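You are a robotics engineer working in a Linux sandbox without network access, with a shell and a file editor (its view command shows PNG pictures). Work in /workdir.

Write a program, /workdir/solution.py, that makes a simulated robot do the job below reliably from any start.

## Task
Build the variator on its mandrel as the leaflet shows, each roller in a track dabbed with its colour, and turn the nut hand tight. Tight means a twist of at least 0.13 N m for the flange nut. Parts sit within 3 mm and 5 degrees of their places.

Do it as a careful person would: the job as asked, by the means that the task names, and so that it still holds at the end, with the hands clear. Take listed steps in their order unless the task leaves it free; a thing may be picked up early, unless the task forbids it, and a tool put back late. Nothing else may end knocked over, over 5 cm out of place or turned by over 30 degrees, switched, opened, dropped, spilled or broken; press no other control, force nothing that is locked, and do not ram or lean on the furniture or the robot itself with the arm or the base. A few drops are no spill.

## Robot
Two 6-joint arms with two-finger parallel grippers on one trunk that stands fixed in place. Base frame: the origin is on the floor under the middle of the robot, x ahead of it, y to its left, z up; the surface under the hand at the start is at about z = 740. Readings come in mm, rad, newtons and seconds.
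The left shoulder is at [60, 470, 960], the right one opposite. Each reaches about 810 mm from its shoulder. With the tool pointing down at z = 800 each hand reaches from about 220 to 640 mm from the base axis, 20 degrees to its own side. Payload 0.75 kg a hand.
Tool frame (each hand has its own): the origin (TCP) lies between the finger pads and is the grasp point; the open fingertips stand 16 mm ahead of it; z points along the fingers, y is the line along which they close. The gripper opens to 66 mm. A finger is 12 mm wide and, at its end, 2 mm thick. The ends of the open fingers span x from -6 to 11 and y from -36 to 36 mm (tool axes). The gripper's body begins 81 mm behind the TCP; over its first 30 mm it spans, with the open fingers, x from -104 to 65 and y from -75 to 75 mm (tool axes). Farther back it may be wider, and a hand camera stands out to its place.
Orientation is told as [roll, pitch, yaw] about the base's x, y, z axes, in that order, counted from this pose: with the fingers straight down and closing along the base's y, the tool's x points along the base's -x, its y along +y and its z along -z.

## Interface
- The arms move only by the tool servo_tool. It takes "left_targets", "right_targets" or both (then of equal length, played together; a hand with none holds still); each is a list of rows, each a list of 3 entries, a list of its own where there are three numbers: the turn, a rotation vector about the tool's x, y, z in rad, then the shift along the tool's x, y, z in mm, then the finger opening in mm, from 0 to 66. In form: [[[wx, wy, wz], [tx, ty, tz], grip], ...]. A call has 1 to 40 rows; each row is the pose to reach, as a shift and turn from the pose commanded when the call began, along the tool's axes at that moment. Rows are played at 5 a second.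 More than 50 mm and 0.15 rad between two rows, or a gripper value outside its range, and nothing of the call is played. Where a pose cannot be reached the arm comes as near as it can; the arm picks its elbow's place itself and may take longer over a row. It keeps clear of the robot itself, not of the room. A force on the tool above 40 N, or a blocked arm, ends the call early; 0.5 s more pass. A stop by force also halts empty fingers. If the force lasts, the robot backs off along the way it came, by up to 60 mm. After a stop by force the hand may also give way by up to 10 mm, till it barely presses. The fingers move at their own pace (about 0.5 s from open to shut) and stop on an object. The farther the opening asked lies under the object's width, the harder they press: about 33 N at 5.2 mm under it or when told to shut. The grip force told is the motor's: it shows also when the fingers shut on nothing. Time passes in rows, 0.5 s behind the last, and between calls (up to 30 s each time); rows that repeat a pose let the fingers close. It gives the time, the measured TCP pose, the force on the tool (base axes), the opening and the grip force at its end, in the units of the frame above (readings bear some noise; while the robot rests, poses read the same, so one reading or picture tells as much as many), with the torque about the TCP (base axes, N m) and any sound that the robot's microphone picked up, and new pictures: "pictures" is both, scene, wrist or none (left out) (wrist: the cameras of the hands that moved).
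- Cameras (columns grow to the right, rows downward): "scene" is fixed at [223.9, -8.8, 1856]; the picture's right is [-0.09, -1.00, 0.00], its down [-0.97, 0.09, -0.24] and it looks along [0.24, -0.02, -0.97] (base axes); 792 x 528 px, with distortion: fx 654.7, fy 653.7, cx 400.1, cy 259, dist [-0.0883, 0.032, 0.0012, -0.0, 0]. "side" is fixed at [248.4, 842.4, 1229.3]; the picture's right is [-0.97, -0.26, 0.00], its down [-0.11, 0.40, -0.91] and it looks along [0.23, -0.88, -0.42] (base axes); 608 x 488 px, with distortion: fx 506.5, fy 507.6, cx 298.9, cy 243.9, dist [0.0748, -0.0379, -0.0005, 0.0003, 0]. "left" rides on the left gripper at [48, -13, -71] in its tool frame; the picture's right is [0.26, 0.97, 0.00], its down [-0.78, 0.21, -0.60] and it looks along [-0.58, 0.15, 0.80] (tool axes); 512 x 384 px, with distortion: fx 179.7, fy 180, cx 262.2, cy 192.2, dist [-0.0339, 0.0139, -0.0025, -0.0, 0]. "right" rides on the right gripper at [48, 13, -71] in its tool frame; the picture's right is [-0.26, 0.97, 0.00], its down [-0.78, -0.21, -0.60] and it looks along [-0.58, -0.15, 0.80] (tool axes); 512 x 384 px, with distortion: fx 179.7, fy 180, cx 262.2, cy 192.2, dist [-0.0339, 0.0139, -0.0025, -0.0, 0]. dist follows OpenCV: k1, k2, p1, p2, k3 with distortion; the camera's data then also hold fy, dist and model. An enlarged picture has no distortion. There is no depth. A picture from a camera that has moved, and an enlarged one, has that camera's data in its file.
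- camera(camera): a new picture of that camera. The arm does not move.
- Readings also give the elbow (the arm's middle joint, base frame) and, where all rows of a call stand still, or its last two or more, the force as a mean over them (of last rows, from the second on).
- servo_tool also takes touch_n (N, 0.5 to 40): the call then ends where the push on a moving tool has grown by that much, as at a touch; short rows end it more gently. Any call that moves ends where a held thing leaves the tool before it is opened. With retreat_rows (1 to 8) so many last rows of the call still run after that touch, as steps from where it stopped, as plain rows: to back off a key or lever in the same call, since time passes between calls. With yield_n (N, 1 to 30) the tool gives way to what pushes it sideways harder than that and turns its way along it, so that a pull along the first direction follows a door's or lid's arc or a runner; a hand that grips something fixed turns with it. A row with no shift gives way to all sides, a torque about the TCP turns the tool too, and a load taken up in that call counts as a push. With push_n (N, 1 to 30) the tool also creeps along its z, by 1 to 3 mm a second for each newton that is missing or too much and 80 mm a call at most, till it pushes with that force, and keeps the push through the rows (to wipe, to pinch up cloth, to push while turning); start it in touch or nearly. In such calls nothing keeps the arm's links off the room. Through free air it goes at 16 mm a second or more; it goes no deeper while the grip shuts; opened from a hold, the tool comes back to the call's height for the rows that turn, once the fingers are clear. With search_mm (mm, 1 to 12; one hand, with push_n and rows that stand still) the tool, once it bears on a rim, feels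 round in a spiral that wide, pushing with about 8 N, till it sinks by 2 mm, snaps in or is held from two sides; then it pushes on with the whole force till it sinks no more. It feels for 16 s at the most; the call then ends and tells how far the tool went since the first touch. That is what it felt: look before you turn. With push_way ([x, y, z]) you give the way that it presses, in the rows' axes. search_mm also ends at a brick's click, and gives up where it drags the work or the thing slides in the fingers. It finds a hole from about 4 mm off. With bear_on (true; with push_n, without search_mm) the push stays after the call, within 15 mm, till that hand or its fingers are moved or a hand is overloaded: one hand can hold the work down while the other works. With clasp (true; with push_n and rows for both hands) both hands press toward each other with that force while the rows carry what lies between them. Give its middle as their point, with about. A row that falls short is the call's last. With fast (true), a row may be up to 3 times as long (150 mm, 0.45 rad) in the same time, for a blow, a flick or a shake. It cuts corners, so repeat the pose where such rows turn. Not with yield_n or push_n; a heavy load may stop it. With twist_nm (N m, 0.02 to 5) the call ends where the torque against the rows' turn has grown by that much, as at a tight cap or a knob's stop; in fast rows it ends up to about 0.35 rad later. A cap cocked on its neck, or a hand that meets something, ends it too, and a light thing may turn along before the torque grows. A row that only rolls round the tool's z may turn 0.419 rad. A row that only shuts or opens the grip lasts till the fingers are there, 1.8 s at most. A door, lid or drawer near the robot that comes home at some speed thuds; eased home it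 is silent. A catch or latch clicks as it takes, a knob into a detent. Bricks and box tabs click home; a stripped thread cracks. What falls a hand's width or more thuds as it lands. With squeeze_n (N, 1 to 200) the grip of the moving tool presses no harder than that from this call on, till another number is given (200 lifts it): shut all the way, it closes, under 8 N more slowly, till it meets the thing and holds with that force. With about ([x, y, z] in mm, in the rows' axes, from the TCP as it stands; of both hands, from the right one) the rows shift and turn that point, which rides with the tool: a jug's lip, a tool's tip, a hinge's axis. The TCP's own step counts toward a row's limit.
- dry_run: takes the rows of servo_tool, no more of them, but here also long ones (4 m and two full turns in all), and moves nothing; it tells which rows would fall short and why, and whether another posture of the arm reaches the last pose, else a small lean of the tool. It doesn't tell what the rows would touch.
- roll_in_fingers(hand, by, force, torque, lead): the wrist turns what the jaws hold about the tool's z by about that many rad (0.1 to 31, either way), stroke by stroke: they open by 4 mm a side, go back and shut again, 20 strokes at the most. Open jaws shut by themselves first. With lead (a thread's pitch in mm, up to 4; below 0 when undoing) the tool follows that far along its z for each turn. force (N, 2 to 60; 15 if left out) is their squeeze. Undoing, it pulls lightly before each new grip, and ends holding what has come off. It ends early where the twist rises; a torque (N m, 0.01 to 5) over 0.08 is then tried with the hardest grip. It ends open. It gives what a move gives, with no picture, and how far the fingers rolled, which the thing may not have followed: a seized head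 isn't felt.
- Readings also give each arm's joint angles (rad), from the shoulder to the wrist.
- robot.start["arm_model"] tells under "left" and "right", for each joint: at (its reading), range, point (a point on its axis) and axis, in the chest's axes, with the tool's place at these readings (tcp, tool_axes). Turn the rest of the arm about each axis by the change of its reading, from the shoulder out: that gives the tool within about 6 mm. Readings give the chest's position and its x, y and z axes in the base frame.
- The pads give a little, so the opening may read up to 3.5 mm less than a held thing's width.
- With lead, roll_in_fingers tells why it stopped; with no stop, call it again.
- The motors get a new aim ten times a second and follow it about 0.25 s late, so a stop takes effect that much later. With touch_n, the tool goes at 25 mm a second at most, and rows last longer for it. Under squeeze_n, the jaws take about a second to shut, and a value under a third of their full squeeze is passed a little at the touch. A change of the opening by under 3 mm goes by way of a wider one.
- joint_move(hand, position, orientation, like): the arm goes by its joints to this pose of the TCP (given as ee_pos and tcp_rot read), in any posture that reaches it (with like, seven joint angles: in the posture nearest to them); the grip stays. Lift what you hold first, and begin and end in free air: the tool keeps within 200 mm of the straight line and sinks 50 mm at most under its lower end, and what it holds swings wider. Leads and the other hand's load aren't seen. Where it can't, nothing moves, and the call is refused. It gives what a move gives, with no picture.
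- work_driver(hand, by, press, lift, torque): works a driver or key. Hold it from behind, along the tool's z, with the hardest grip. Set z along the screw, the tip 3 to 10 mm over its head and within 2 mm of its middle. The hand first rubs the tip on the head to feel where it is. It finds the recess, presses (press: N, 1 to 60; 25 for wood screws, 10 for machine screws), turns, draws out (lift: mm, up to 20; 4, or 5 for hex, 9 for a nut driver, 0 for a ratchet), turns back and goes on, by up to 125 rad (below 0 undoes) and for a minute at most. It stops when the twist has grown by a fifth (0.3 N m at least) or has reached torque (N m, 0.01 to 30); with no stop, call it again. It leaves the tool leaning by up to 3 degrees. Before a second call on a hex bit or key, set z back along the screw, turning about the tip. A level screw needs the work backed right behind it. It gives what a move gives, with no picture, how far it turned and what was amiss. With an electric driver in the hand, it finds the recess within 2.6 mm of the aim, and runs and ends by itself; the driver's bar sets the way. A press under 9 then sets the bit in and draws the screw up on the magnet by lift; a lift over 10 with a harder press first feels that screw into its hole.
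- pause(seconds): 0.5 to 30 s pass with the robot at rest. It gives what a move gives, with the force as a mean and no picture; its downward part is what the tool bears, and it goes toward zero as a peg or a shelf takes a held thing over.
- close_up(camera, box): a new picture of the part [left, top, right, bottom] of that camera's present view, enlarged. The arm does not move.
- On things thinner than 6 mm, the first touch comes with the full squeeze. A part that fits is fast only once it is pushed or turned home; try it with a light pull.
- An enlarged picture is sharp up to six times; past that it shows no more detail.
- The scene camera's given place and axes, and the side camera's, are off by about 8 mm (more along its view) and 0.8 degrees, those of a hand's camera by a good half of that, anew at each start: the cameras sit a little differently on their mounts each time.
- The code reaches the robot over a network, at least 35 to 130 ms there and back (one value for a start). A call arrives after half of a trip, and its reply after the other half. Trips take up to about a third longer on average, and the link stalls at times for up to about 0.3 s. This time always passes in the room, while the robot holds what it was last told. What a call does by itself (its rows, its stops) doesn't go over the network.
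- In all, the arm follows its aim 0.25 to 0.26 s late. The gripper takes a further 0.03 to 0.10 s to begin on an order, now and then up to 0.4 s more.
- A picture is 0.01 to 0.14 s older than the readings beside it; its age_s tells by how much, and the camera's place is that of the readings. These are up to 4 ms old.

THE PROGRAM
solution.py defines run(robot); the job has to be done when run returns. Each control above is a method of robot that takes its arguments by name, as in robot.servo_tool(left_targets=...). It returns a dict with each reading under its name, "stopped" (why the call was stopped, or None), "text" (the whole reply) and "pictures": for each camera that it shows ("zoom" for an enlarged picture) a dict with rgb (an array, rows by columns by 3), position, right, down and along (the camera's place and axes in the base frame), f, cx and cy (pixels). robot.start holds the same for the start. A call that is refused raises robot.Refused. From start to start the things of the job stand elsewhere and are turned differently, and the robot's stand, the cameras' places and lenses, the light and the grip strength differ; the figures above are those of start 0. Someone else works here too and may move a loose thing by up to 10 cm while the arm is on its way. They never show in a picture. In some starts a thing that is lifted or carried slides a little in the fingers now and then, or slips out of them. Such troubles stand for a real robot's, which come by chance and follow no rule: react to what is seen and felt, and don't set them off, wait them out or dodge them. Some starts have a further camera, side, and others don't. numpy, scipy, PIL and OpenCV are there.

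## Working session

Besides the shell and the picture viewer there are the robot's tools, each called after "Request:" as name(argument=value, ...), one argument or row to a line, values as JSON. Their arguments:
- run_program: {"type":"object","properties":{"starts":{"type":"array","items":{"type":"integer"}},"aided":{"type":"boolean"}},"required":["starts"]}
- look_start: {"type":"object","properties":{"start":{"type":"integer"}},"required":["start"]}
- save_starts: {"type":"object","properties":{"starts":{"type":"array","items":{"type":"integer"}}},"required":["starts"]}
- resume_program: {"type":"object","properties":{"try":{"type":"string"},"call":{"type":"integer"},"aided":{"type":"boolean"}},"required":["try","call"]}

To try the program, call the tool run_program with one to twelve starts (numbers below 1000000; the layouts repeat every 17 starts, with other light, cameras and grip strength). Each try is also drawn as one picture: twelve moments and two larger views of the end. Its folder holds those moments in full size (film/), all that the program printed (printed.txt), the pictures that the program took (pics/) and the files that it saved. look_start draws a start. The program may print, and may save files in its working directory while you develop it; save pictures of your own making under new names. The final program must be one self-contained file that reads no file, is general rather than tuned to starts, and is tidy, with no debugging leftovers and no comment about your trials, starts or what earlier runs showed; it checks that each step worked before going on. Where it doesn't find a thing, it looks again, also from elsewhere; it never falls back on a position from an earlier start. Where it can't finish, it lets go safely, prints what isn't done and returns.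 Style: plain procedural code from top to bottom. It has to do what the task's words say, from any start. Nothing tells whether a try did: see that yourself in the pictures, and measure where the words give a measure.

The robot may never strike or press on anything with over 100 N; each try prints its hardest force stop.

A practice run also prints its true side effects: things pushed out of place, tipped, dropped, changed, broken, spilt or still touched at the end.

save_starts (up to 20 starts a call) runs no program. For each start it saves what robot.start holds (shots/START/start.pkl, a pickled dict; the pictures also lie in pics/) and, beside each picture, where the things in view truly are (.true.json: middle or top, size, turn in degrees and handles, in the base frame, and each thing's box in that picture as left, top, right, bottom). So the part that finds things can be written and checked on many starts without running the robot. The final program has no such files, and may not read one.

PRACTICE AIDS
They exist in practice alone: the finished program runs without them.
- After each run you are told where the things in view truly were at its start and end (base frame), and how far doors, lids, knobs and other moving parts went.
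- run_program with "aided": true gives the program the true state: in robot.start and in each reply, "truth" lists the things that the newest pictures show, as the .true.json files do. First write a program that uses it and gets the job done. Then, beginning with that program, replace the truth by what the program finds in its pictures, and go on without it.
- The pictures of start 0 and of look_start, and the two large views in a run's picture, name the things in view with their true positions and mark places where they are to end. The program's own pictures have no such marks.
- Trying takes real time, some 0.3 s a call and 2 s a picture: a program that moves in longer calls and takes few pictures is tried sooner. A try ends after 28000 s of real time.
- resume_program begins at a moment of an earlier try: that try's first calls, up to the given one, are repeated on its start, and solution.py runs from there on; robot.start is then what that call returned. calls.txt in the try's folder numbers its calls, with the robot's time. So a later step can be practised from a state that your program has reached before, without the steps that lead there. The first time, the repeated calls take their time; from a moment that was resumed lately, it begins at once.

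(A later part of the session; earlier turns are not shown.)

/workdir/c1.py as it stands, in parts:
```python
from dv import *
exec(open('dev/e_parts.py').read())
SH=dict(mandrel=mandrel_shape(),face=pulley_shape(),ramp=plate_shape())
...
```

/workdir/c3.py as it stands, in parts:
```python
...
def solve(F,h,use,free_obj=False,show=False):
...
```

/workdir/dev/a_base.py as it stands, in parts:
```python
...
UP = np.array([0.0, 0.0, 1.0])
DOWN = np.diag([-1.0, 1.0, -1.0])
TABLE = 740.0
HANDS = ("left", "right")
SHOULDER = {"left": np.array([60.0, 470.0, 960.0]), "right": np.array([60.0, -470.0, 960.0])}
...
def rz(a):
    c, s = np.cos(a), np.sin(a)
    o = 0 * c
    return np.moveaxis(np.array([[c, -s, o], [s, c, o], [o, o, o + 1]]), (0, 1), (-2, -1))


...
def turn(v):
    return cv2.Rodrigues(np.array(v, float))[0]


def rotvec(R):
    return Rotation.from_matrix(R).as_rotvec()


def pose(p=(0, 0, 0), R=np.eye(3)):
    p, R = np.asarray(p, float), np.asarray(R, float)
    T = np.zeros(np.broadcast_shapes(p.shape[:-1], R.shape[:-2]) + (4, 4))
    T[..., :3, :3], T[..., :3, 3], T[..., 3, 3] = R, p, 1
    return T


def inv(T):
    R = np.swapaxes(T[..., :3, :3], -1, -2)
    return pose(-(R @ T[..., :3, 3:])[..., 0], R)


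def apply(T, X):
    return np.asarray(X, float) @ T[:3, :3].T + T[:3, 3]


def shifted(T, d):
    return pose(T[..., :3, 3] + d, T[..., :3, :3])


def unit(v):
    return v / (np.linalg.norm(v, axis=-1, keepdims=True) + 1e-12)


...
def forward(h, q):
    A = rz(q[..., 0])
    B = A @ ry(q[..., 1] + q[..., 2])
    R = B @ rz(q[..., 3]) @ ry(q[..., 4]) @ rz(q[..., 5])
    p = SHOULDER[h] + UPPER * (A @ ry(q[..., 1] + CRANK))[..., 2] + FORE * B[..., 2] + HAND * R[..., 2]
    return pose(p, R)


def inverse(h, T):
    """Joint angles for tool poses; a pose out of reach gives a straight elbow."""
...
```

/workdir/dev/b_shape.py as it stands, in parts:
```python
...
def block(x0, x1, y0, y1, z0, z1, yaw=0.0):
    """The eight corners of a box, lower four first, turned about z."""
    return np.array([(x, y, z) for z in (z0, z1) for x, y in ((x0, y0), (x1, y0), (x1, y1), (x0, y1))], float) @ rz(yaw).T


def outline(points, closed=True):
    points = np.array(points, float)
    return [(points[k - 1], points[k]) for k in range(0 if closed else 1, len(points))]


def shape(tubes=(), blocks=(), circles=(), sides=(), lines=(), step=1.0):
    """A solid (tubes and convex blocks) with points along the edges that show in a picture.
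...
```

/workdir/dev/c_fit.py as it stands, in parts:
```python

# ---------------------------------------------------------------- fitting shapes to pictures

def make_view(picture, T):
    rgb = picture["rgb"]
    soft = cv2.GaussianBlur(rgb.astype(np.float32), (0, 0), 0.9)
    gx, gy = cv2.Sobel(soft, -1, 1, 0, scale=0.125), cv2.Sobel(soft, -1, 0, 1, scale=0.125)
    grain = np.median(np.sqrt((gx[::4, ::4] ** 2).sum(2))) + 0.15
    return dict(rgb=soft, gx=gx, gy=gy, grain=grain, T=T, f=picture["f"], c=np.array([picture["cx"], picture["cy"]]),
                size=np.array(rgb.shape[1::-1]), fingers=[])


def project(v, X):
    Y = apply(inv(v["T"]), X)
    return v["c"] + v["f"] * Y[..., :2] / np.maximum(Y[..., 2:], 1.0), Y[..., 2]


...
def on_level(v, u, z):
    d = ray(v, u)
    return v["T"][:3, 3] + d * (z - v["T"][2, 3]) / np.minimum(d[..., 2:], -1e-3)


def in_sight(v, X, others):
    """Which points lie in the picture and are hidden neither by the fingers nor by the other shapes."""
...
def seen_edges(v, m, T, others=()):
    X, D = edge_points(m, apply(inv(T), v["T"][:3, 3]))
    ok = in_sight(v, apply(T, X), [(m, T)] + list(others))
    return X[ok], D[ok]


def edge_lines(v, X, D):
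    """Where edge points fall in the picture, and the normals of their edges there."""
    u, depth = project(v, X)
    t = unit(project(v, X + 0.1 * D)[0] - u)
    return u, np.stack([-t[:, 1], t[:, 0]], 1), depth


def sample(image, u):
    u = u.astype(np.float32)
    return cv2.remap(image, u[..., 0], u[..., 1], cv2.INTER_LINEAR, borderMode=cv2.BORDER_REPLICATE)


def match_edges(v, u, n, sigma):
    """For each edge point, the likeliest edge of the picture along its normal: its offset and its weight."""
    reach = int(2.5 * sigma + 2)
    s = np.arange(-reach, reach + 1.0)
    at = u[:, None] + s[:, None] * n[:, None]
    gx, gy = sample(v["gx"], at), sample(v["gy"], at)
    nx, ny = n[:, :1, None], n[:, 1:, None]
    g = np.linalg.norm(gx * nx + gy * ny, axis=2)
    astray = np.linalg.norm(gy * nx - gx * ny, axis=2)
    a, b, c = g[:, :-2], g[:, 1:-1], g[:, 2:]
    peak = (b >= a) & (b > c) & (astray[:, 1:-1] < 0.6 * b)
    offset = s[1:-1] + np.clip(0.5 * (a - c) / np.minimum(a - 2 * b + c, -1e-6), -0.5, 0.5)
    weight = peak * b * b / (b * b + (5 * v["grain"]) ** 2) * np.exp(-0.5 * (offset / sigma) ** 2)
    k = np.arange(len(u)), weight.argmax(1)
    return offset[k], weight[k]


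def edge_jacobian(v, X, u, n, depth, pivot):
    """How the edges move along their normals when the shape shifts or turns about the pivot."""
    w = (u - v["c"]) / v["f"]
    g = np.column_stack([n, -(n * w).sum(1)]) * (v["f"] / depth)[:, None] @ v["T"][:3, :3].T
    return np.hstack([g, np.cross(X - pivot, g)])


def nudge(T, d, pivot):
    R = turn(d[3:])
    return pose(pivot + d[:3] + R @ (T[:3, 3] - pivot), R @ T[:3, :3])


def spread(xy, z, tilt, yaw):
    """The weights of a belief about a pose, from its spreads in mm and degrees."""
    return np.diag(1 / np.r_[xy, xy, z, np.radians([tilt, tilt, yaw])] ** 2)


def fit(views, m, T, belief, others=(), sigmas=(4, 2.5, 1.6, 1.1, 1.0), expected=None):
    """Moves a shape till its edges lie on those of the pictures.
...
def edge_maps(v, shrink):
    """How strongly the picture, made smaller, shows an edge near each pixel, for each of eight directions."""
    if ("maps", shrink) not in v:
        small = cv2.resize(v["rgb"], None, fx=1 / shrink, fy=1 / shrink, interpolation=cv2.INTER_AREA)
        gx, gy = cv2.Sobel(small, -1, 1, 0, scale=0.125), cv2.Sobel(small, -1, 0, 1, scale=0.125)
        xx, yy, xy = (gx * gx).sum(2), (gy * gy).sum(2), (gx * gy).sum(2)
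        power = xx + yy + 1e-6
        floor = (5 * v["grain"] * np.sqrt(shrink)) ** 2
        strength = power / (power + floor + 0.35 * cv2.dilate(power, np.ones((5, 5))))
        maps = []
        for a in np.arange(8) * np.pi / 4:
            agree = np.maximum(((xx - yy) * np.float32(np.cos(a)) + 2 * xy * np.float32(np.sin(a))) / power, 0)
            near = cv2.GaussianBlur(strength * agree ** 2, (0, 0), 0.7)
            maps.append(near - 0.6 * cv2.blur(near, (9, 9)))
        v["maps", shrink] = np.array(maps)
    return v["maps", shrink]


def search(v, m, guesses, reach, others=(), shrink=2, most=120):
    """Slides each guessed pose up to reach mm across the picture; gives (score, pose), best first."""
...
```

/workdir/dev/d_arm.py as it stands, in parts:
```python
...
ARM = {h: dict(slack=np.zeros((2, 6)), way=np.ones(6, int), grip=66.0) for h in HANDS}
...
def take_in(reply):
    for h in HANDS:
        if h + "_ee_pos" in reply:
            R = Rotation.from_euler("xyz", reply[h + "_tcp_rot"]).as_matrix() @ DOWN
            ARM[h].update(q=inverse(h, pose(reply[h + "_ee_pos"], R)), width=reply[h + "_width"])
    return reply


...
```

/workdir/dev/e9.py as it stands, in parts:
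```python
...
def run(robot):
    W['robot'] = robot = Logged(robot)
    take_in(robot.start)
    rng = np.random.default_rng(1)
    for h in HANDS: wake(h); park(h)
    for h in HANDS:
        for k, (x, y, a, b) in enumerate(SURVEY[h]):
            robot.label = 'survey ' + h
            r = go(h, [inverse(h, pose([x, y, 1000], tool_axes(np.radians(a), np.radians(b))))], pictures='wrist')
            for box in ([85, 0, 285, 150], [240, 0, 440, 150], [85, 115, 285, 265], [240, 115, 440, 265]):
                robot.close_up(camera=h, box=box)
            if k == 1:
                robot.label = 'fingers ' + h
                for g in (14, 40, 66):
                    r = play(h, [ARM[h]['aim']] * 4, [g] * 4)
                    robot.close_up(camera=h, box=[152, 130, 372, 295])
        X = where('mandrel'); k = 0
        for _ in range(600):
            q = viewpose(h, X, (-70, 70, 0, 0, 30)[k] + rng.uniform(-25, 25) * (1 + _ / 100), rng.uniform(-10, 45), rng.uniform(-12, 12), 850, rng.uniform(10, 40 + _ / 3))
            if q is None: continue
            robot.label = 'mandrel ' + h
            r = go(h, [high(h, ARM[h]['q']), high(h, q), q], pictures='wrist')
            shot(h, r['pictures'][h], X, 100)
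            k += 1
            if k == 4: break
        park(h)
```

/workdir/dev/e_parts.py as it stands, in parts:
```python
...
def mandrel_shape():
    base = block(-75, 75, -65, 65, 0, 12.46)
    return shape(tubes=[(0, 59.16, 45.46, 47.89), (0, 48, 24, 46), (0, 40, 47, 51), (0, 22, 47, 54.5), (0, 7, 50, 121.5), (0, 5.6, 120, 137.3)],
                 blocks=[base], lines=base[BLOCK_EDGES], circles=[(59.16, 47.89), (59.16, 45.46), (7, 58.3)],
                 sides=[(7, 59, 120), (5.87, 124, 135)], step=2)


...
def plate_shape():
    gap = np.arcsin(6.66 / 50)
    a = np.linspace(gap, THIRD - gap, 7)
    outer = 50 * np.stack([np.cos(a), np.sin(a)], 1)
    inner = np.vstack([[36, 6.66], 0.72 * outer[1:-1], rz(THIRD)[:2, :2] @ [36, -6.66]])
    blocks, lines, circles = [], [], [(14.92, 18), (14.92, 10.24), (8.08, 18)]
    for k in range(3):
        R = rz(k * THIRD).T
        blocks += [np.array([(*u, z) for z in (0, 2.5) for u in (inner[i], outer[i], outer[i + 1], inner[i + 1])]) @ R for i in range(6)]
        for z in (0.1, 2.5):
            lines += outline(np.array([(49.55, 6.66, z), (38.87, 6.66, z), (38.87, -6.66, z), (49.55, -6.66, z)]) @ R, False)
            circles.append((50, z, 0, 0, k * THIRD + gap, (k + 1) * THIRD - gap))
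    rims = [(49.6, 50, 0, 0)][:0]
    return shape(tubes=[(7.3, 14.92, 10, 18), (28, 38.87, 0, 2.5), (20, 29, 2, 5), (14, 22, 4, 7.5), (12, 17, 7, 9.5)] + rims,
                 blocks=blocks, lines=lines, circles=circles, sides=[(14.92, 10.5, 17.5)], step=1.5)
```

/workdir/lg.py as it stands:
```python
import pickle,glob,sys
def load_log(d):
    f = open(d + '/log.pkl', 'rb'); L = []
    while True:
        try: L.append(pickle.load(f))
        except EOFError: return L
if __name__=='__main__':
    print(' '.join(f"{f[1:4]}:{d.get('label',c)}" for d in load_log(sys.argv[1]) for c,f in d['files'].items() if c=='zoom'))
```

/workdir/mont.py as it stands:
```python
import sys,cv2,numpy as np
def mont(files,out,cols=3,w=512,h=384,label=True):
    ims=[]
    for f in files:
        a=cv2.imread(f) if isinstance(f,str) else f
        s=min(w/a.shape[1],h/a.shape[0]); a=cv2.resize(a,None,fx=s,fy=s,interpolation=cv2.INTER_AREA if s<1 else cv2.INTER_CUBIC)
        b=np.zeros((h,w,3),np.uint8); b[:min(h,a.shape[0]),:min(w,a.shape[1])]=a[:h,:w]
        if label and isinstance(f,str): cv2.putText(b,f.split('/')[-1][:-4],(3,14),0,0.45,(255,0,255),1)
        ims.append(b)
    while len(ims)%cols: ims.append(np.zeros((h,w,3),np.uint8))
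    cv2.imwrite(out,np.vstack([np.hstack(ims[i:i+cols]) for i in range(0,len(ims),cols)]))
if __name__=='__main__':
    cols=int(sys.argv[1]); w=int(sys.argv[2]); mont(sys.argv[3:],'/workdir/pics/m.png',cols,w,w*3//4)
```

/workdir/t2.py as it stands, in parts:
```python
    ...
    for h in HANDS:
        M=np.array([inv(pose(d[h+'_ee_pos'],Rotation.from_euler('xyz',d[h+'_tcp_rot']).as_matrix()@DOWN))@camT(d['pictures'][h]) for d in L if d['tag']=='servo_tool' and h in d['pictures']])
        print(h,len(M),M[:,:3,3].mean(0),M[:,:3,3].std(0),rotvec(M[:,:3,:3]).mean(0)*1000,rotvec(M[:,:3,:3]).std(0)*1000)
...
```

View /workdir/pics/m.png

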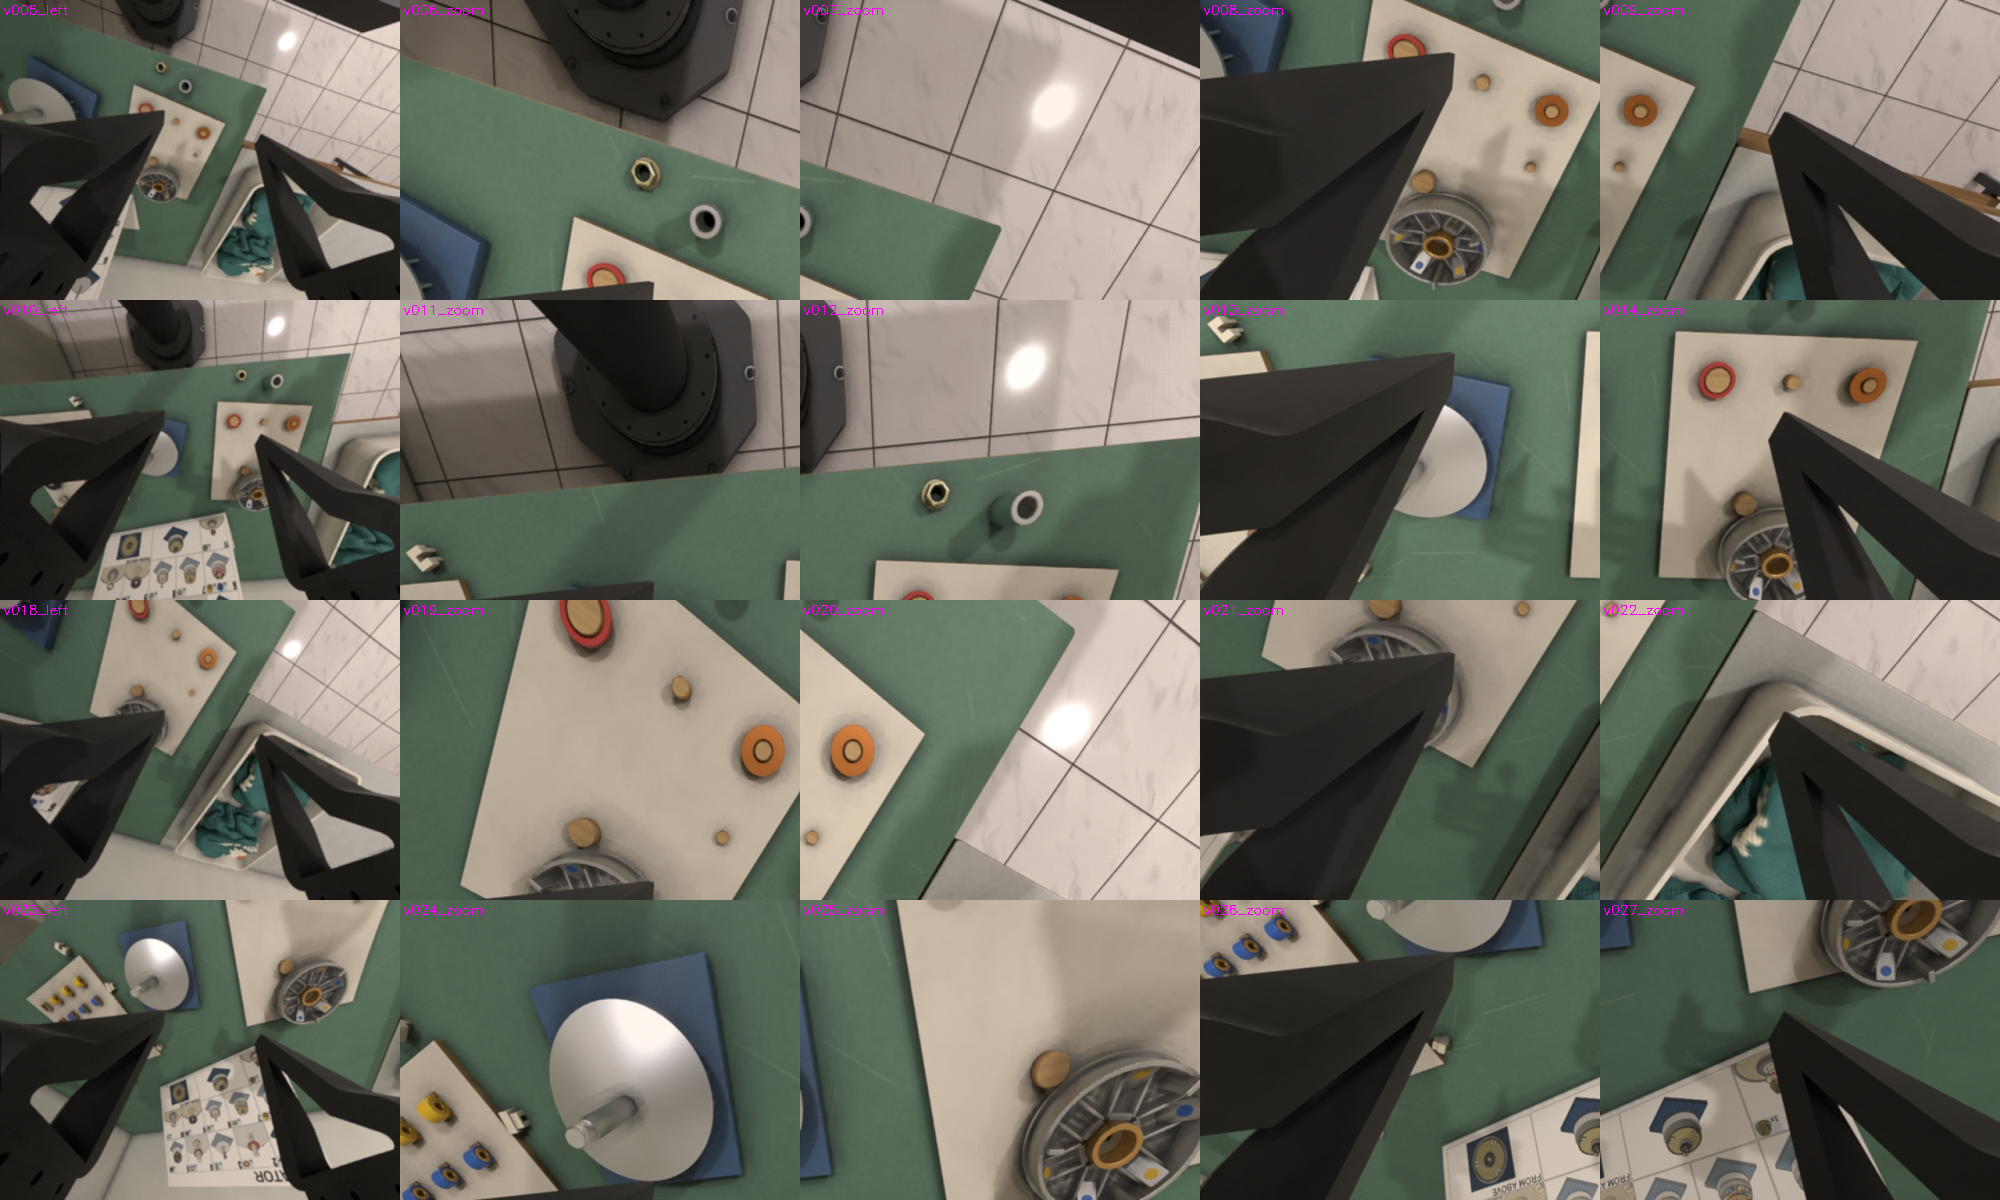

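```bash
cd /workdir; python3 - <<'E'
s=open('dev/c_fit.py').read()
a=s.index('def make_view'); b=s.index('def project')
s=s[:a]+'''def make_view(picture, T):
    soft = cv2.GaussianBlur(picture["rgb"].astype(np.float32), (0, 0), 0.9)
    grain = np.median(np.linalg.norm(soft[::4, 2::4] - soft[::4, :-2:4], axis=2)) * 0.45 + 0.15
    return dict(rgb=(soft * 64).astype(np.uint16), grain=grain, T=T, f=picture["f"], fingers=[],
                c=np.array([picture["cx"], picture["cy"]]), size=np.array(soft.shape[1::-1]))


'''+s[b:]
a=s.index('def sample'); b=s.index('    a, b, c = g[:, :-2]')
s=s[:a]+'''def sample(v, u):
    u = u.astype(np.float32)
    return cv2.remap(v["rgb"], u[..., 0], u[..., 1], cv2.INTER_LINEAR, borderMode=cv2.BORDER_REPLICATE) / np.float32(64)


def match_edges(v, u, n, sigma):
    """For each edge point, the likeliest edge of the picture along its normal: its offset and its weight."""
    reach = int(2.5 * sigma + 3)
    s = np.arange(-reach, reach + 1.0)
    at, side = u[:, None] + s[:, None] * n[:, None], n[:, None, ::-1] * [1, -1]
    left, right = sample(v, at + side), sample(v, at - side)
    across = left + right + sample(v, at)
    g = np.sqrt(((across[:, 2:] - across[:, :-2]) ** 2).sum(2)) / 6
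    astray = np.sqrt(((left - right)[:, 1:-1] ** 2).sum(2)) / 2
    s = s[1:-1]
'''+s[b:]
s=s.replace('small = cv2.resize(v["rgb"], None, fx=1 / shrink, fy=1 / shrink, interpolation=cv2.INTER_AREA)','small = cv2.resize(v["rgb"], None, fx=1 / shrink, fy=1 / shrink, interpolation=cv2.INTER_AREA) / np.float32(64)')
open('dev/c_fit.py','w').write(s)
s=open('dev/e_parts.py').read()
s=s.replace("    rims = [(49.6, 50, 0, 0)][:0]\n","").replace("(12, 17, 7, 9.5)] + rims,","(12, 17, 7, 9.5)],")
s+='''

def sleeve_shape(bore, radius, height, chamfer=0.0):
    return shape(tubes=[(bore, radius, 0, height)], sides=[(radius, chamfer, height - chamfer)] * (height > 5), step=1.2,
                 circles=[(r, z) for r in (bore + chamfer, radius - chamfer / 2) for z in (0, height)])


def gear_shape():
    tooth = np.array([(18.5, -1.75), (20.5, -0.75), (20.5, 0.75), (18.5, 1.75)])
    lines = [e for k in range(22) for z in (0.5, 6.45) for e in outline(np.insert(tooth, 2, z, 1) @ rz(k * np.pi / 11).T, False)]
    return shape(tubes=[(7.3, 19.4, 0.4, 6.5), (7.9, 18.2, 0, 7)], lines=lines,
                 circles=[(r, z) for r in (7.95, 18.2) for z in (0, 7)], step=1.5)


def nut_shape():
    corners = [9.815 * rz(np.pi / 6 + k * np.pi / 3)[:, 0] for k in range(6)]
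    low, high = np.add(corners, 2.46 * UP), np.add(corners, 12.7 * UP)
    return shape(tubes=[(6.3, 11.64, 0, 2.46)], blocks=[block(6.3, 8.5, -4.9, 4.9, 2, 12.7, k * np.pi / 3) for k in range(6)],
                 circles=[(11.64, 0), (11.64, 2.46), (6.48, 12.7), (6.48, 0)], lines=outline(low) + outline(high) + list(zip(low, high)))


def roller_shape():
    return shape(tubes=[(3.41, 9, -6.55, 6.55), (3.41, 8.5, -7, 7)], sides=[(9, -6.5, 6.5)],
                 circles=[(r, s * z) for s in (-1, 1) for r, z in ((9, 6.55), (6.42, 7), (3.41, 7))])


def slider_shape():
    blocks, lines = [], []
    for back, half, z0, z1 in ((-4.43, 6, 0, 7.45), (-6.4, 9, 7.45, 15)):
        rim = np.array([(back, -half), (6.5, -half), (6.5, -2.65), (-2.1, -2.65), (-2.1, 2.65), (6.5, 2.65), (6.5, half), (back, half)])
        low, high = np.insert(rim, 2, z0, 1), np.insert(rim, 2, z1, 1)
        lines += list(zip(low, high)) + (outline(high) + outline(low[[5, 6, 7, 0, 1, 2]], False) if z0 else outline(low))
        blocks += [block(back, -2.1, -half, half, z0, z1), block(back, 6.5, 2.65, half, z0, z1), block(back, 6.5, -half, -2.65, z0, z1)]
    return shape(blocks=blocks, lines=lines)


def finger_corners(width, length):
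    return [np.array([(x, side * (width / 2 + y), 15.19 - s) for s in (0, length) for x, y in (
        (-1.26 - 0.369 * s, 0.105 * s - 0.09), (8.74 + 0.192 * s, 0.105 * s - 0.09),
        (8.74 + 0.192 * s, 1.65 + 0.456 * s), (-1.26 - 0.369 * s, 1.65 + 0.456 * s))]) for side in (-1, 1)]


def fingers_shape(width):
    lines = [e for b in finger_corners(width, 38) for e in b[BLOCK_EDGES[[0, 1, 2, 3, 8, 9, 10]]]]
    return shape(blocks=finger_corners(width, 85), lines=lines, step=1.5)
'''
open('dev/e_parts.py','w').write(s)
E
cat > dev/f_calib.py <<'E'


# ---------------------------------------------------------------- where the arms and their cameras truly are

# For each arm: shift and turn of its shoulder, offsets of its six joints, shift and turn of its camera.
ERROR_SPREAD = np.array([4] * 3 + [0.008] * 3 + [0.003, 0.006, 0.006] + [0.04] * 3 + [3] * 3 + [0.008] * 3)
CAL = {h: dict(error=np.zeros(18), belief=np.diag(ERROR_SPREAD ** -2), expected=np.zeros(18), mounts=[]) for h in HANDS}
SIGHTINGS = []


def shoulder_error(h, error):
    return nudge(np.eye(4), error[:6], SHOULDER[h])


def tool_pose(h, q, error=None):
    error = CAL[h]["error"] if error is None else error
    return shoulder_error(h, error) @ forward(h, q + error[6:12])


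def joints_for(h, T):
    error = CAL[h]["error"]
    return inverse(h, inv(shoulder_error(h, error)) @ T) - error[6:12]


def mount(h, error=None):
    error = CAL[h]["error"] if error is None else error
    return CAL[h]["mount"] @ pose(error[12:15], turn(error[15:]))


def camera_pose(picture):
    u, _, vt = np.linalg.svd(np.stack([picture["right"], picture["down"], picture["along"]], 1))
    return pose(picture["position"], u @ vt)


def place_view(v):
    """Puts a hand camera's view where the present knowledge of the arm says that it was taken."""
    v["tool"] = tool_pose(v["hand"], v["q"])
    v["T"] = v["tool"] @ mount(v["hand"])
    v["fingers"] = [(fingers_shape(v["width"]), v["tool"], -0.8)]
    return v


def hand_view(h, picture):
    """A view from a hand's camera. Its pose is told more finely than the tool's, so the joints are reckoned from it."""
    T = camera_pose(picture)
    v = make_view(picture, T)
    v.update(hand=h, q=inverse(h, T @ inv(CAL[h]["mount"])), width=ARM[h]["width"])
    return place_view(v)


def fit_mount(h, views):
    """Finds how the camera sits on the hand from the outlines of the fingers, each view at another opening."""
    cal = CAL[h]
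    T, prior = np.eye(4), np.diag(ERROR_SPREAD[12:] ** -2)
    origin = cal["mount"][:3, 3]
    for v in views:
        v.update(T=cal["mount"], fingers=[], own=fingers_shape(v["width"]))
    shifts = [search(v, v["own"], [T], 12, shrink=2)[0][1][:3, 3] for v in views]
    T = pose(np.median(shifts, 0))
    for sigma in (9, 7, 5, 4, 3, 2, 2, 1.5, 1.2, 1, 1):
        H, b, score = np.zeros((6, 6)), np.zeros(6), 0.0
        for v in views:
            X, D = seen_edges(v, v["own"], T)
            X = apply(T, X)
            u, n, depth = edge_lines(v, X, D @ T[:3, :3].T)
            offset, weight = match_edges(v, u, n, sigma)
            J = edge_jacobian(v, X, u, n, depth, origin)
            H, b = H + J.T * weight @ J / (8 * sigma ** 2), b + J.T * weight @ offset / (8 * sigma ** 2)
            score += weight.mean() / len(views)
        T = nudge(T, np.linalg.solve(H + prior, b - prior @ np.r_[apply(T, origin) - origin, rotvec(T[:3, :3])]), origin)
    if score > 0.5:
        D = inv(cal["mount"]) @ inv(T) @ cal["mount"]
        axes = np.kron(np.eye(2), cal["mount"][:3, :3])
        cal["error"][12:] = cal["expected"][12:] = np.r_[D[:3, 3], rotvec(D[:3, :3])]
        cal["belief"][12:, 12:] = prior + axes.T @ softened(H, 0.2, 0.002) @ axes
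    return score


def softened(H, mm, rad):
    """The weights of a measurement once a least error is allowed for."""
    return H @ np.linalg.inv(np.eye(6) + np.diag([mm ** 2] * 3 + [rad ** 2] * 3) @ H)


def note_sighting(thing, v, T, H):
    SIGHTINGS.append(dict(thing=thing, hand=v["hand"], q=v["q"], seen=inv(v["T"]) @ T, H=softened(H, 0.2, 0.002)))


def mismatch(T, goal, point):
    """Shift of a point of a thing, and turn, from one pose to another."""
    return np.concatenate([(goal - T)[..., :3, :] @ np.append(point, 1), rotvec(goal[..., :3, :3] @ np.swapaxes(T[..., :3, :3], -1, -2))], -1)


def calibrate():
    """Finds the arms' errors and the poses of the things that stand level, so that all sightings of these agree."""
    marks = list({id(s["thing"]): s["thing"] for s in SIGHTINGS}.values())
    for _ in range(3):
        size = 36 + 6 * len(marks)
        H, b = np.zeros((size, size)), np.zeros(size)
        for i, h in enumerate(HANDS):
            cal, arm = CAL[h], np.arange(18) + 18 * i
            H[np.ix_(arm, arm)] += cal["belief"]
            b[arm] += cal["belief"] @ (cal["expected"] - cal["error"])
            for j, thing in enumerate(marks):
                mine = [s for s in SIGHTINGS if s["hand"] == h and s["thing"] is thing]
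                if not mine:
                    continue
                q, seen = np.array([s["q"] for s in mine]), np.array([s["seen"] for s in mine])
                r = np.array([mismatch(thing["T"], tool_pose(h, q, e) @ mount(h, e) @ seen, thing["shape"]["middle"])
                              for e in cal["error"] + 1e-5 * np.eye(19, 18, -1)])
                k = np.ix_(*[np.r_[arm, np.arange(6) + 36 + 6 * j]] * 2)
                for n, s in enumerate(mine):
                    J = np.hstack([(r[1:, n] - r[0, n]).T / 1e-5, -np.eye(6)])
                    s["misfit"] = r[0, n] @ s["H"] @ r[0, n]
                    weighted = J.T @ s["H"] / (1 + s["misfit"] / 30 * (s.setdefault("rounds", 0) > 0))
                    s["rounds"] += 1
                    H[k] += weighted @ J
                    b[k[1][0]] -= weighted @ r[0, n]
        for j, thing in enumerate(marks):
            k, T = np.arange(6) + 36 + 6 * j, thing["T"]
            belief = spread(100, 0.1, 0.02, 100)
            H[np.ix_(k, k)] += belief
            b[k] += belief @ np.r_[0, 0, TABLE - T[2, 3], np.cross(T[:3, 2], UP)]
        step = np.linalg.solve(H, b)
        for i, h in enumerate(HANDS):
            CAL[h]["error"] += step[18 * i:18 * i + 18]
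        for j, thing in enumerate(marks):
            thing["T"] = nudge(thing["T"], step[36 + 6 * j:42 + 6 * j], apply(thing["T"], thing["shape"]["middle"]))
E
cat > dv.py <<'E'
import sys,glob,pickle,time
import numpy as np,cv2
from lg import load_log
from mont import mont
np.set_printoptions(linewidth=200,suppress=True,precision=2)
import os
for f in ('a_base','b_shape','c_fit','e_parts','d_arm','f_calib','g_survey','h_plan'):
    if os.path.exists(f'/workdir/dev/{f}.py'): exec(compile(open(f'/workdir/dev/{f}.py').read(),f'dev/{f}.py','exec'))
camT=camera_pose
def raw(v): return (v['rgb']//64).astype(np.uint8)
def draw(v,items,scale=1,others=()):
    im=cv2.resize(np.ascontiguousarray(raw(v)[...,::-1]),None,fx=scale,fy=scale,interpolation=cv2.INTER_CUBIC)
    for m,T in items:
        X,D=seen_edges(v,m,T,others)
        if len(X)==0: continue
        u,n,_=edge_lines(v,apply(T,X),D@T[:3,:3].T); o,w=match_edges(v,u,n,1.0)
        for p,ww in zip(u,w): cv2.circle(im,tuple((((p+0.5)*scale-0.5)*16).astype(int)),14,(0,255,0) if ww>0.4 else (255,0,255),-1,cv2.LINE_AA,4)
    cv2.putText(im,v.get('name',''),(3,14),0,0.5,(0,0,255),1)
    return im
def rundir(s): return glob.glob(f'/workdir/runs/01[34]_start{s}')[0]
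def load_survey(s):
    run=rundir(s); L=load_log(run); V={}
    SIGHTINGS.clear()
    for h in HANDS:
        CAL[h].update(error=np.zeros(18), belief=np.diag(ERROR_SPREAD ** -2), expected=np.zeros(18))
        d=[d for d in L if d['tag']=='servo_tool' and h in d['pictures']][0]
        CAL[h]['mount']=inv(pose(d[h+'_ee_pos'],Rotation.from_euler('xyz',d[h+'_tcp_rot']).as_matrix()@DOWN))@camT(d['pictures'][h])
    for d in L:
        if d['tag']=='servo_tool': take_in(d)
        if d['tag']=='close_up':
            kind,h=d['label'].split(); p=dict(d['pictures']['zoom']); p['rgb']=cv2.imread(run+'/'+d['files']['zoom'])[...,::-1]
            v=hand_view(h,p); v['name']=f"{s}/{d['files']['zoom'][1:4]}"; V.setdefault(kind,[]).append(v)
    return V,L[0]['truth']
def truth_pose(t): return shifted(pose(t['centre'],rz(np.radians(t['yaw']))),[0,0,-t['size'][2]/2])
E
cat > s2.py <<'E'
from dv import *
M=mandrel_shape()
for s in map(int,sys.argv[1:]):
    V,truth=load_survey(s); t0=time.process_time()
    sc=[fit_mount(h,[v for v in V['fingers'] if v['hand']==h]) for h in HANDS]
    T0=truth_pose([t for t in truth if 'mandrel' in t['name']][0]); thing=dict(shape=M,T=T0); S=[]
    for v in V['mandrel']:
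        place_view(v); d=T0[:3,3]-v['T'][:3,3]
        G=[shifted(thing['T'],d*k) for k in (-0.06,0,0.06)]
        T,score,n,H=max((fit([v],M,T,spread(10,10,4,5),sigmas=(7,5,4,3,2,1.5,1,1)) for _,T in search(v,M,G,45,shrink=4)[:3]),key=lambda f:f[1])
        S.append(score)
        if score>0.55: note_sighting(thing,v,T,H); calibrate()
    print(s,np.round(sc,2),np.round(S,2),'misfit',np.round([x['misfit'] for x in SIGHTINGS]),'err',mismatch(T0,thing['T'],M['middle'])*[1,1,1,57,57,57],round(time.process_time()-t0,1))
    pickle.dump((CAL,thing['T']),open(rundir(s)+'/cal.pkl','wb'))
E
python3 s2.py $(seq 17 33)
```

```text
17 [0.85 0.77] [0.78 0.84 0.68 0.77 0.75 0.69 0.79 0.8 ] misfit [2. 2. 2. 1. 2. 2. 3. 1.] err [-2.27  4.24  0.    0.    0.    0.52] 0.9
18 [0.81 0.77] [0.84 0.82 0.86 0.79 0.34 0.84 0.85 0.82] misfit [2. 4. 2. 2. 1. 2. 4.] err [ 3.87 10.27  0.   -0.    0.    0.41] 0.8
19 [0.76 0.66] [0.8  0.81 0.86 0.76 0.77 0.78 0.75 0.77] misfit [0. 0. 2. 1. 4. 1. 5. 2.] err [ 1.65 -2.33  0.    0.    0.   -0.07] 0.9
20 [0.81 0.78] [0.81 0.82 0.85 0.73 0.86 0.81 0.78 0.83] misfit [1. 2. 1. 1. 1. 3. 3. 2.] err [-4.28  2.38  0.   -0.   -0.    0.07] 0.9
21 [0.82 0.81] [0.85 0.82 0.8  0.77 0.83 0.79 0.78 0.82] misfit [0. 1. 1. 5. 0. 1. 2. 1.] err [-2.49  0.34  0.    0.    0.   -0.17] 0.9
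22 [0.78 0.74] [0.78 0.79 0.72 0.73 0.79 0.77 0.79 0.8 ] misfit [0. 1. 2. 2. 5. 4. 2. 6.] err [1.07 6.58 0.   0.   0.   0.35] 0.8
23 [0.8  0.76] [0.54 0.85 0.8  0.77 0.79 0.79 0.81 0.8 ] misfit [1. 1. 2. 3. 1. 2. 3.] err [-5.35 -2.23  0.    0.    0.   -0.05] 0.8
24 [0.83 0.76] [0.81 0.82 0.76 0.79 0.81 0.81 0.75 0.78] misfit [1. 3. 1. 1. 1. 2. 2. 1.] err [-4.04 -1.82  0.    0.    0.   -0.48] 0.8
25 [0.84 0.77] [0.8  0.79 0.85 0.75 0.83 0.82 0.82 0.86] misfit [2. 4. 2. 3. 3. 2. 1. 2.] err [ 1.6  -3.2   0.    0.    0.   -0.26] 0.9
26 [0.78 0.81] [0.8  0.8  0.78 0.79 0.82 0.83 0.82 0.81] misfit [2. 1. 1. 1. 1. 1. 1. 1.] err [ 2.35  2.88  0.   -0.    0.    0.01] 0.8
27 [0.79 0.74] [0.76 0.8  0.81 0.74 0.81 0.79 0.71 0.8 ] misfit [3. 3. 2. 4. 1. 1. 2. 1.] err [3.25 2.83 0.   0.   0.   0.79] 0.9
28 [0.76 0.74] [0.35 0.76 0.81 0.79 0.8  0.78 0.75 0.77] misfit [3. 2. 2. 1. 1. 6. 5.] err [-2.29 -3.68  0.   -0.   -0.   -0.42] 0.8
29 [0.8  0.75] [0.6  0.75 0.81 0.73 0.48 0.76 0.76 0.74] misfit [1. 1. 5. 2. 1. 4. 3.] err [ 6.65  4.16  0.    0.   -0.    0.37] 0.8
30 [0.82 0.81] [0.78 0.83 0.85 0.72 0.82 0.86 0.83 0.84] misfit [2. 2. 1. 4. 1. 1. 4. 4.] err [ 0.15 -2.1   0.    0.    0.    0.17] 0.8
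31 [0.81 0.78] [0.82 0.8  0.76 0.72 0.77 0.81 0.78 0.76] misfit [0. 0. 1. 2. 1. 0. 1. 0.] err [ 3.22  5.44  0.   -0.    0.    0.9 ] 0.8
32 [0.77 0.25] [0.43 0.82 0.85 0.77 0.82 0.48 0.83 0.8 ] misfit [0. 0. 1. 1. 1. 2.] err [ 0.02 -4.95  0.    0.   -0.   -0.16] 0.8
33 [0.76 0.81] [0.81 0.82 0.76 0.82 0.73 0.77 0.78 0.78] misfit [1. 1. 1. 0. 2. 3. 1. 5.] err [ 0.56 -1.16  0.    0.    0.    0.12] 0.8
```

```bash
cd /workdir; cat > dev/g_survey.py <<'E'


# ---------------------------------------------------------------- a map of the table

BOARD = TABLE + 9
MAP = dict(T=pose([520, 50, BOARD + 20000], [[0, -1, 0], [-1, 0, 0], [0, 0, -1]]), f=10000.0, c=np.array([270.0, 165.0]))


def map_of(views):
    """Blends views into one picture of the table from straight above, 2 mm to the pixel."""
    cells = on_level(MAP, np.stack(np.meshgrid(np.arange(0, 544, 4) + 1.5, np.arange(0, 332, 4) + 1.5), -1), BOARD)
    fine = on_level(MAP, np.stack(np.meshgrid(np.arange(544), np.arange(332)), -1), BOARD)
    total, weights = np.zeros((332, 544, 3)), np.zeros((332, 544, 1))
    for v in views:
        seen = in_sight(v, cells.reshape(-1, 3), []).reshape(cells.shape[:2]).astype(np.uint8)
        inside = np.clip(cv2.distanceTransform(seen, cv2.DIST_L2, 3) - 1, 0, 5) ** 2
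        steep = unit(v["T"][:3, 3] - cells)[..., 2].clip(0) ** 16
        weight = cv2.resize(inside * steep, (544, 332))[..., None]
        total += weight * sample(v, project(v, fine)[0])
        weights += weight
    v = make_view(dict(rgb=total / (weights + 1e-12), f=MAP["f"], cx=MAP["c"][0], cy=MAP["c"][1]), MAP["T"])
    v.update(points=fine, grain=0.5)
    return v
E
cat > s3.py <<'E'
from dv import *
ims=[]
for s in map(int,sys.argv[1:]):
    V,truth=load_survey(s); C,T=pickle.load(open(rundir(s)+'/cal.pkl','rb')); CAL.update(C); t0=time.process_time()
    m=map_of([place_view(v) for v in V['survey']]); m['name']=str(s); ims.append(draw(m,[],1)); print(time.process_time()-t0)
mont(ims,'pics/m.png',3,660,403)
E
python3 s3.py 17 18 19 20 21 22 23 24 25 26 27 28
```

```text
0.3654708109999999
0.2853860990000001
0.30143469199999995
0.29826153899999985
0.3077039770000001
0.3132832800000003
0.30779408700000044
0.2970783180000005
0.306000976
0.3030778630000004
0.304815885
0.2936810560000005
```

View /workdir/pics/m.png

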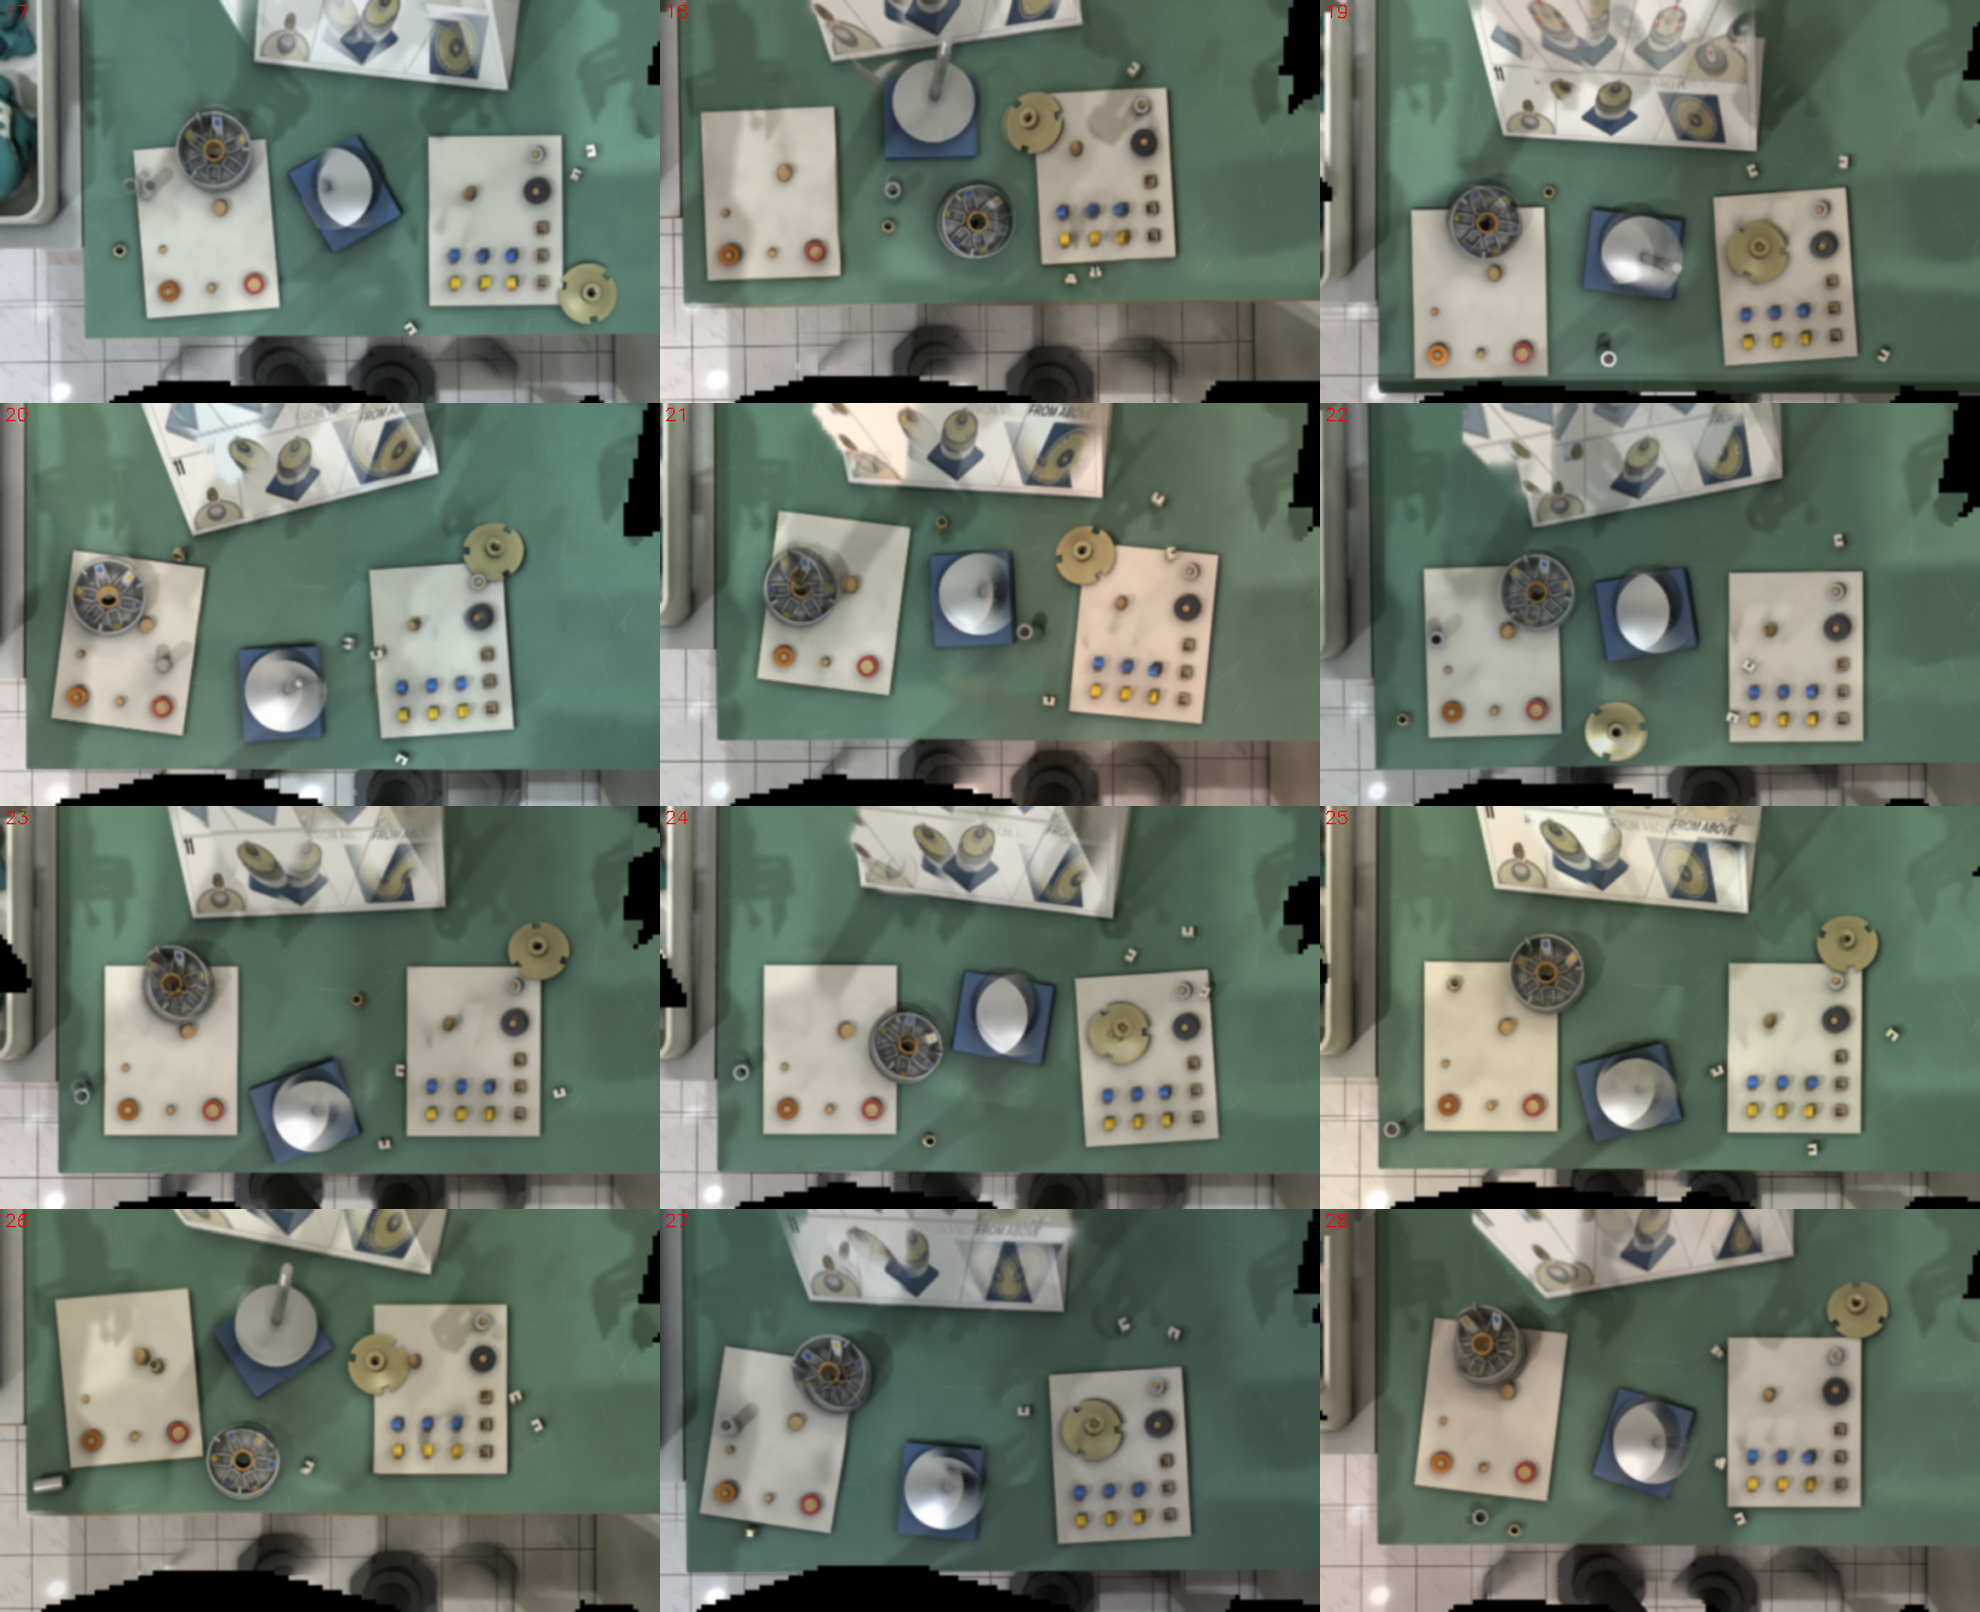

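```bash
cd /workdir; python3 s3.py 29 30 31 32 33 >/dev/null; cp pics/m.png pics/m1.png; cat > s4.py <<'E'
from dv import *
def crop(V,X,r=32,n=2,size=250):
    c=[]
    for v in V:
        P=np.array(X)+[[0,0,0],[15,0,0],[-15,0,0],[0,15,0],[0,-15,0]]
        if in_sight(v,P,[]).all(): c.append((-unit(v['T'][:3,3]-X)[2],v))
    out=[]
    for _,v in sorted(c,key=lambda a:a[0])[:n]:
        u,d=project(v,np.array(X,float)); s=size/(2*r*v['f']/d)
        out.append(cv2.warpAffine(np.ascontiguousarray(raw(v)[...,::-1]),np.array([[s,0,size/2-s*u[0]],[0,s,size/2-s*u[1]]]),(size,size),flags=cv2.INTER_CUBIC))
    return out+[np.zeros((size,size,3),np.uint8)]*(n-len(out))
if __name__=='__main__':
  ims=[]
  for s,px,py in ((20,178,151),(27,90,322),(26,153,154),(20,478,178),(24,540,185),(22,420,313),(21,520,158),(26,400,152),(18,425,275),(24,225,290),(19,455,260),(23,150,222)):
    V,truth=load_survey(s); C,T=pickle.load(open(rundir(s)+'/cal.pkl','rb')); CAL.update(C)
    X=on_level(MAP,np.array([px,py])*544/660,752.); ims+=crop([place_view(v) for v in V['survey']+V['mandrel']],X)
  mont(ims,'pics/m.png',8,250,250)
  a,b=cv2.imread('pics/m1.png'),cv2.imread('pics/m.png'); cv2.imwrite('pics/m.png',np.vstack([a,b[:,:a.shape[1]]]))
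E
python3 s4.py
```

```text
(no output)
```

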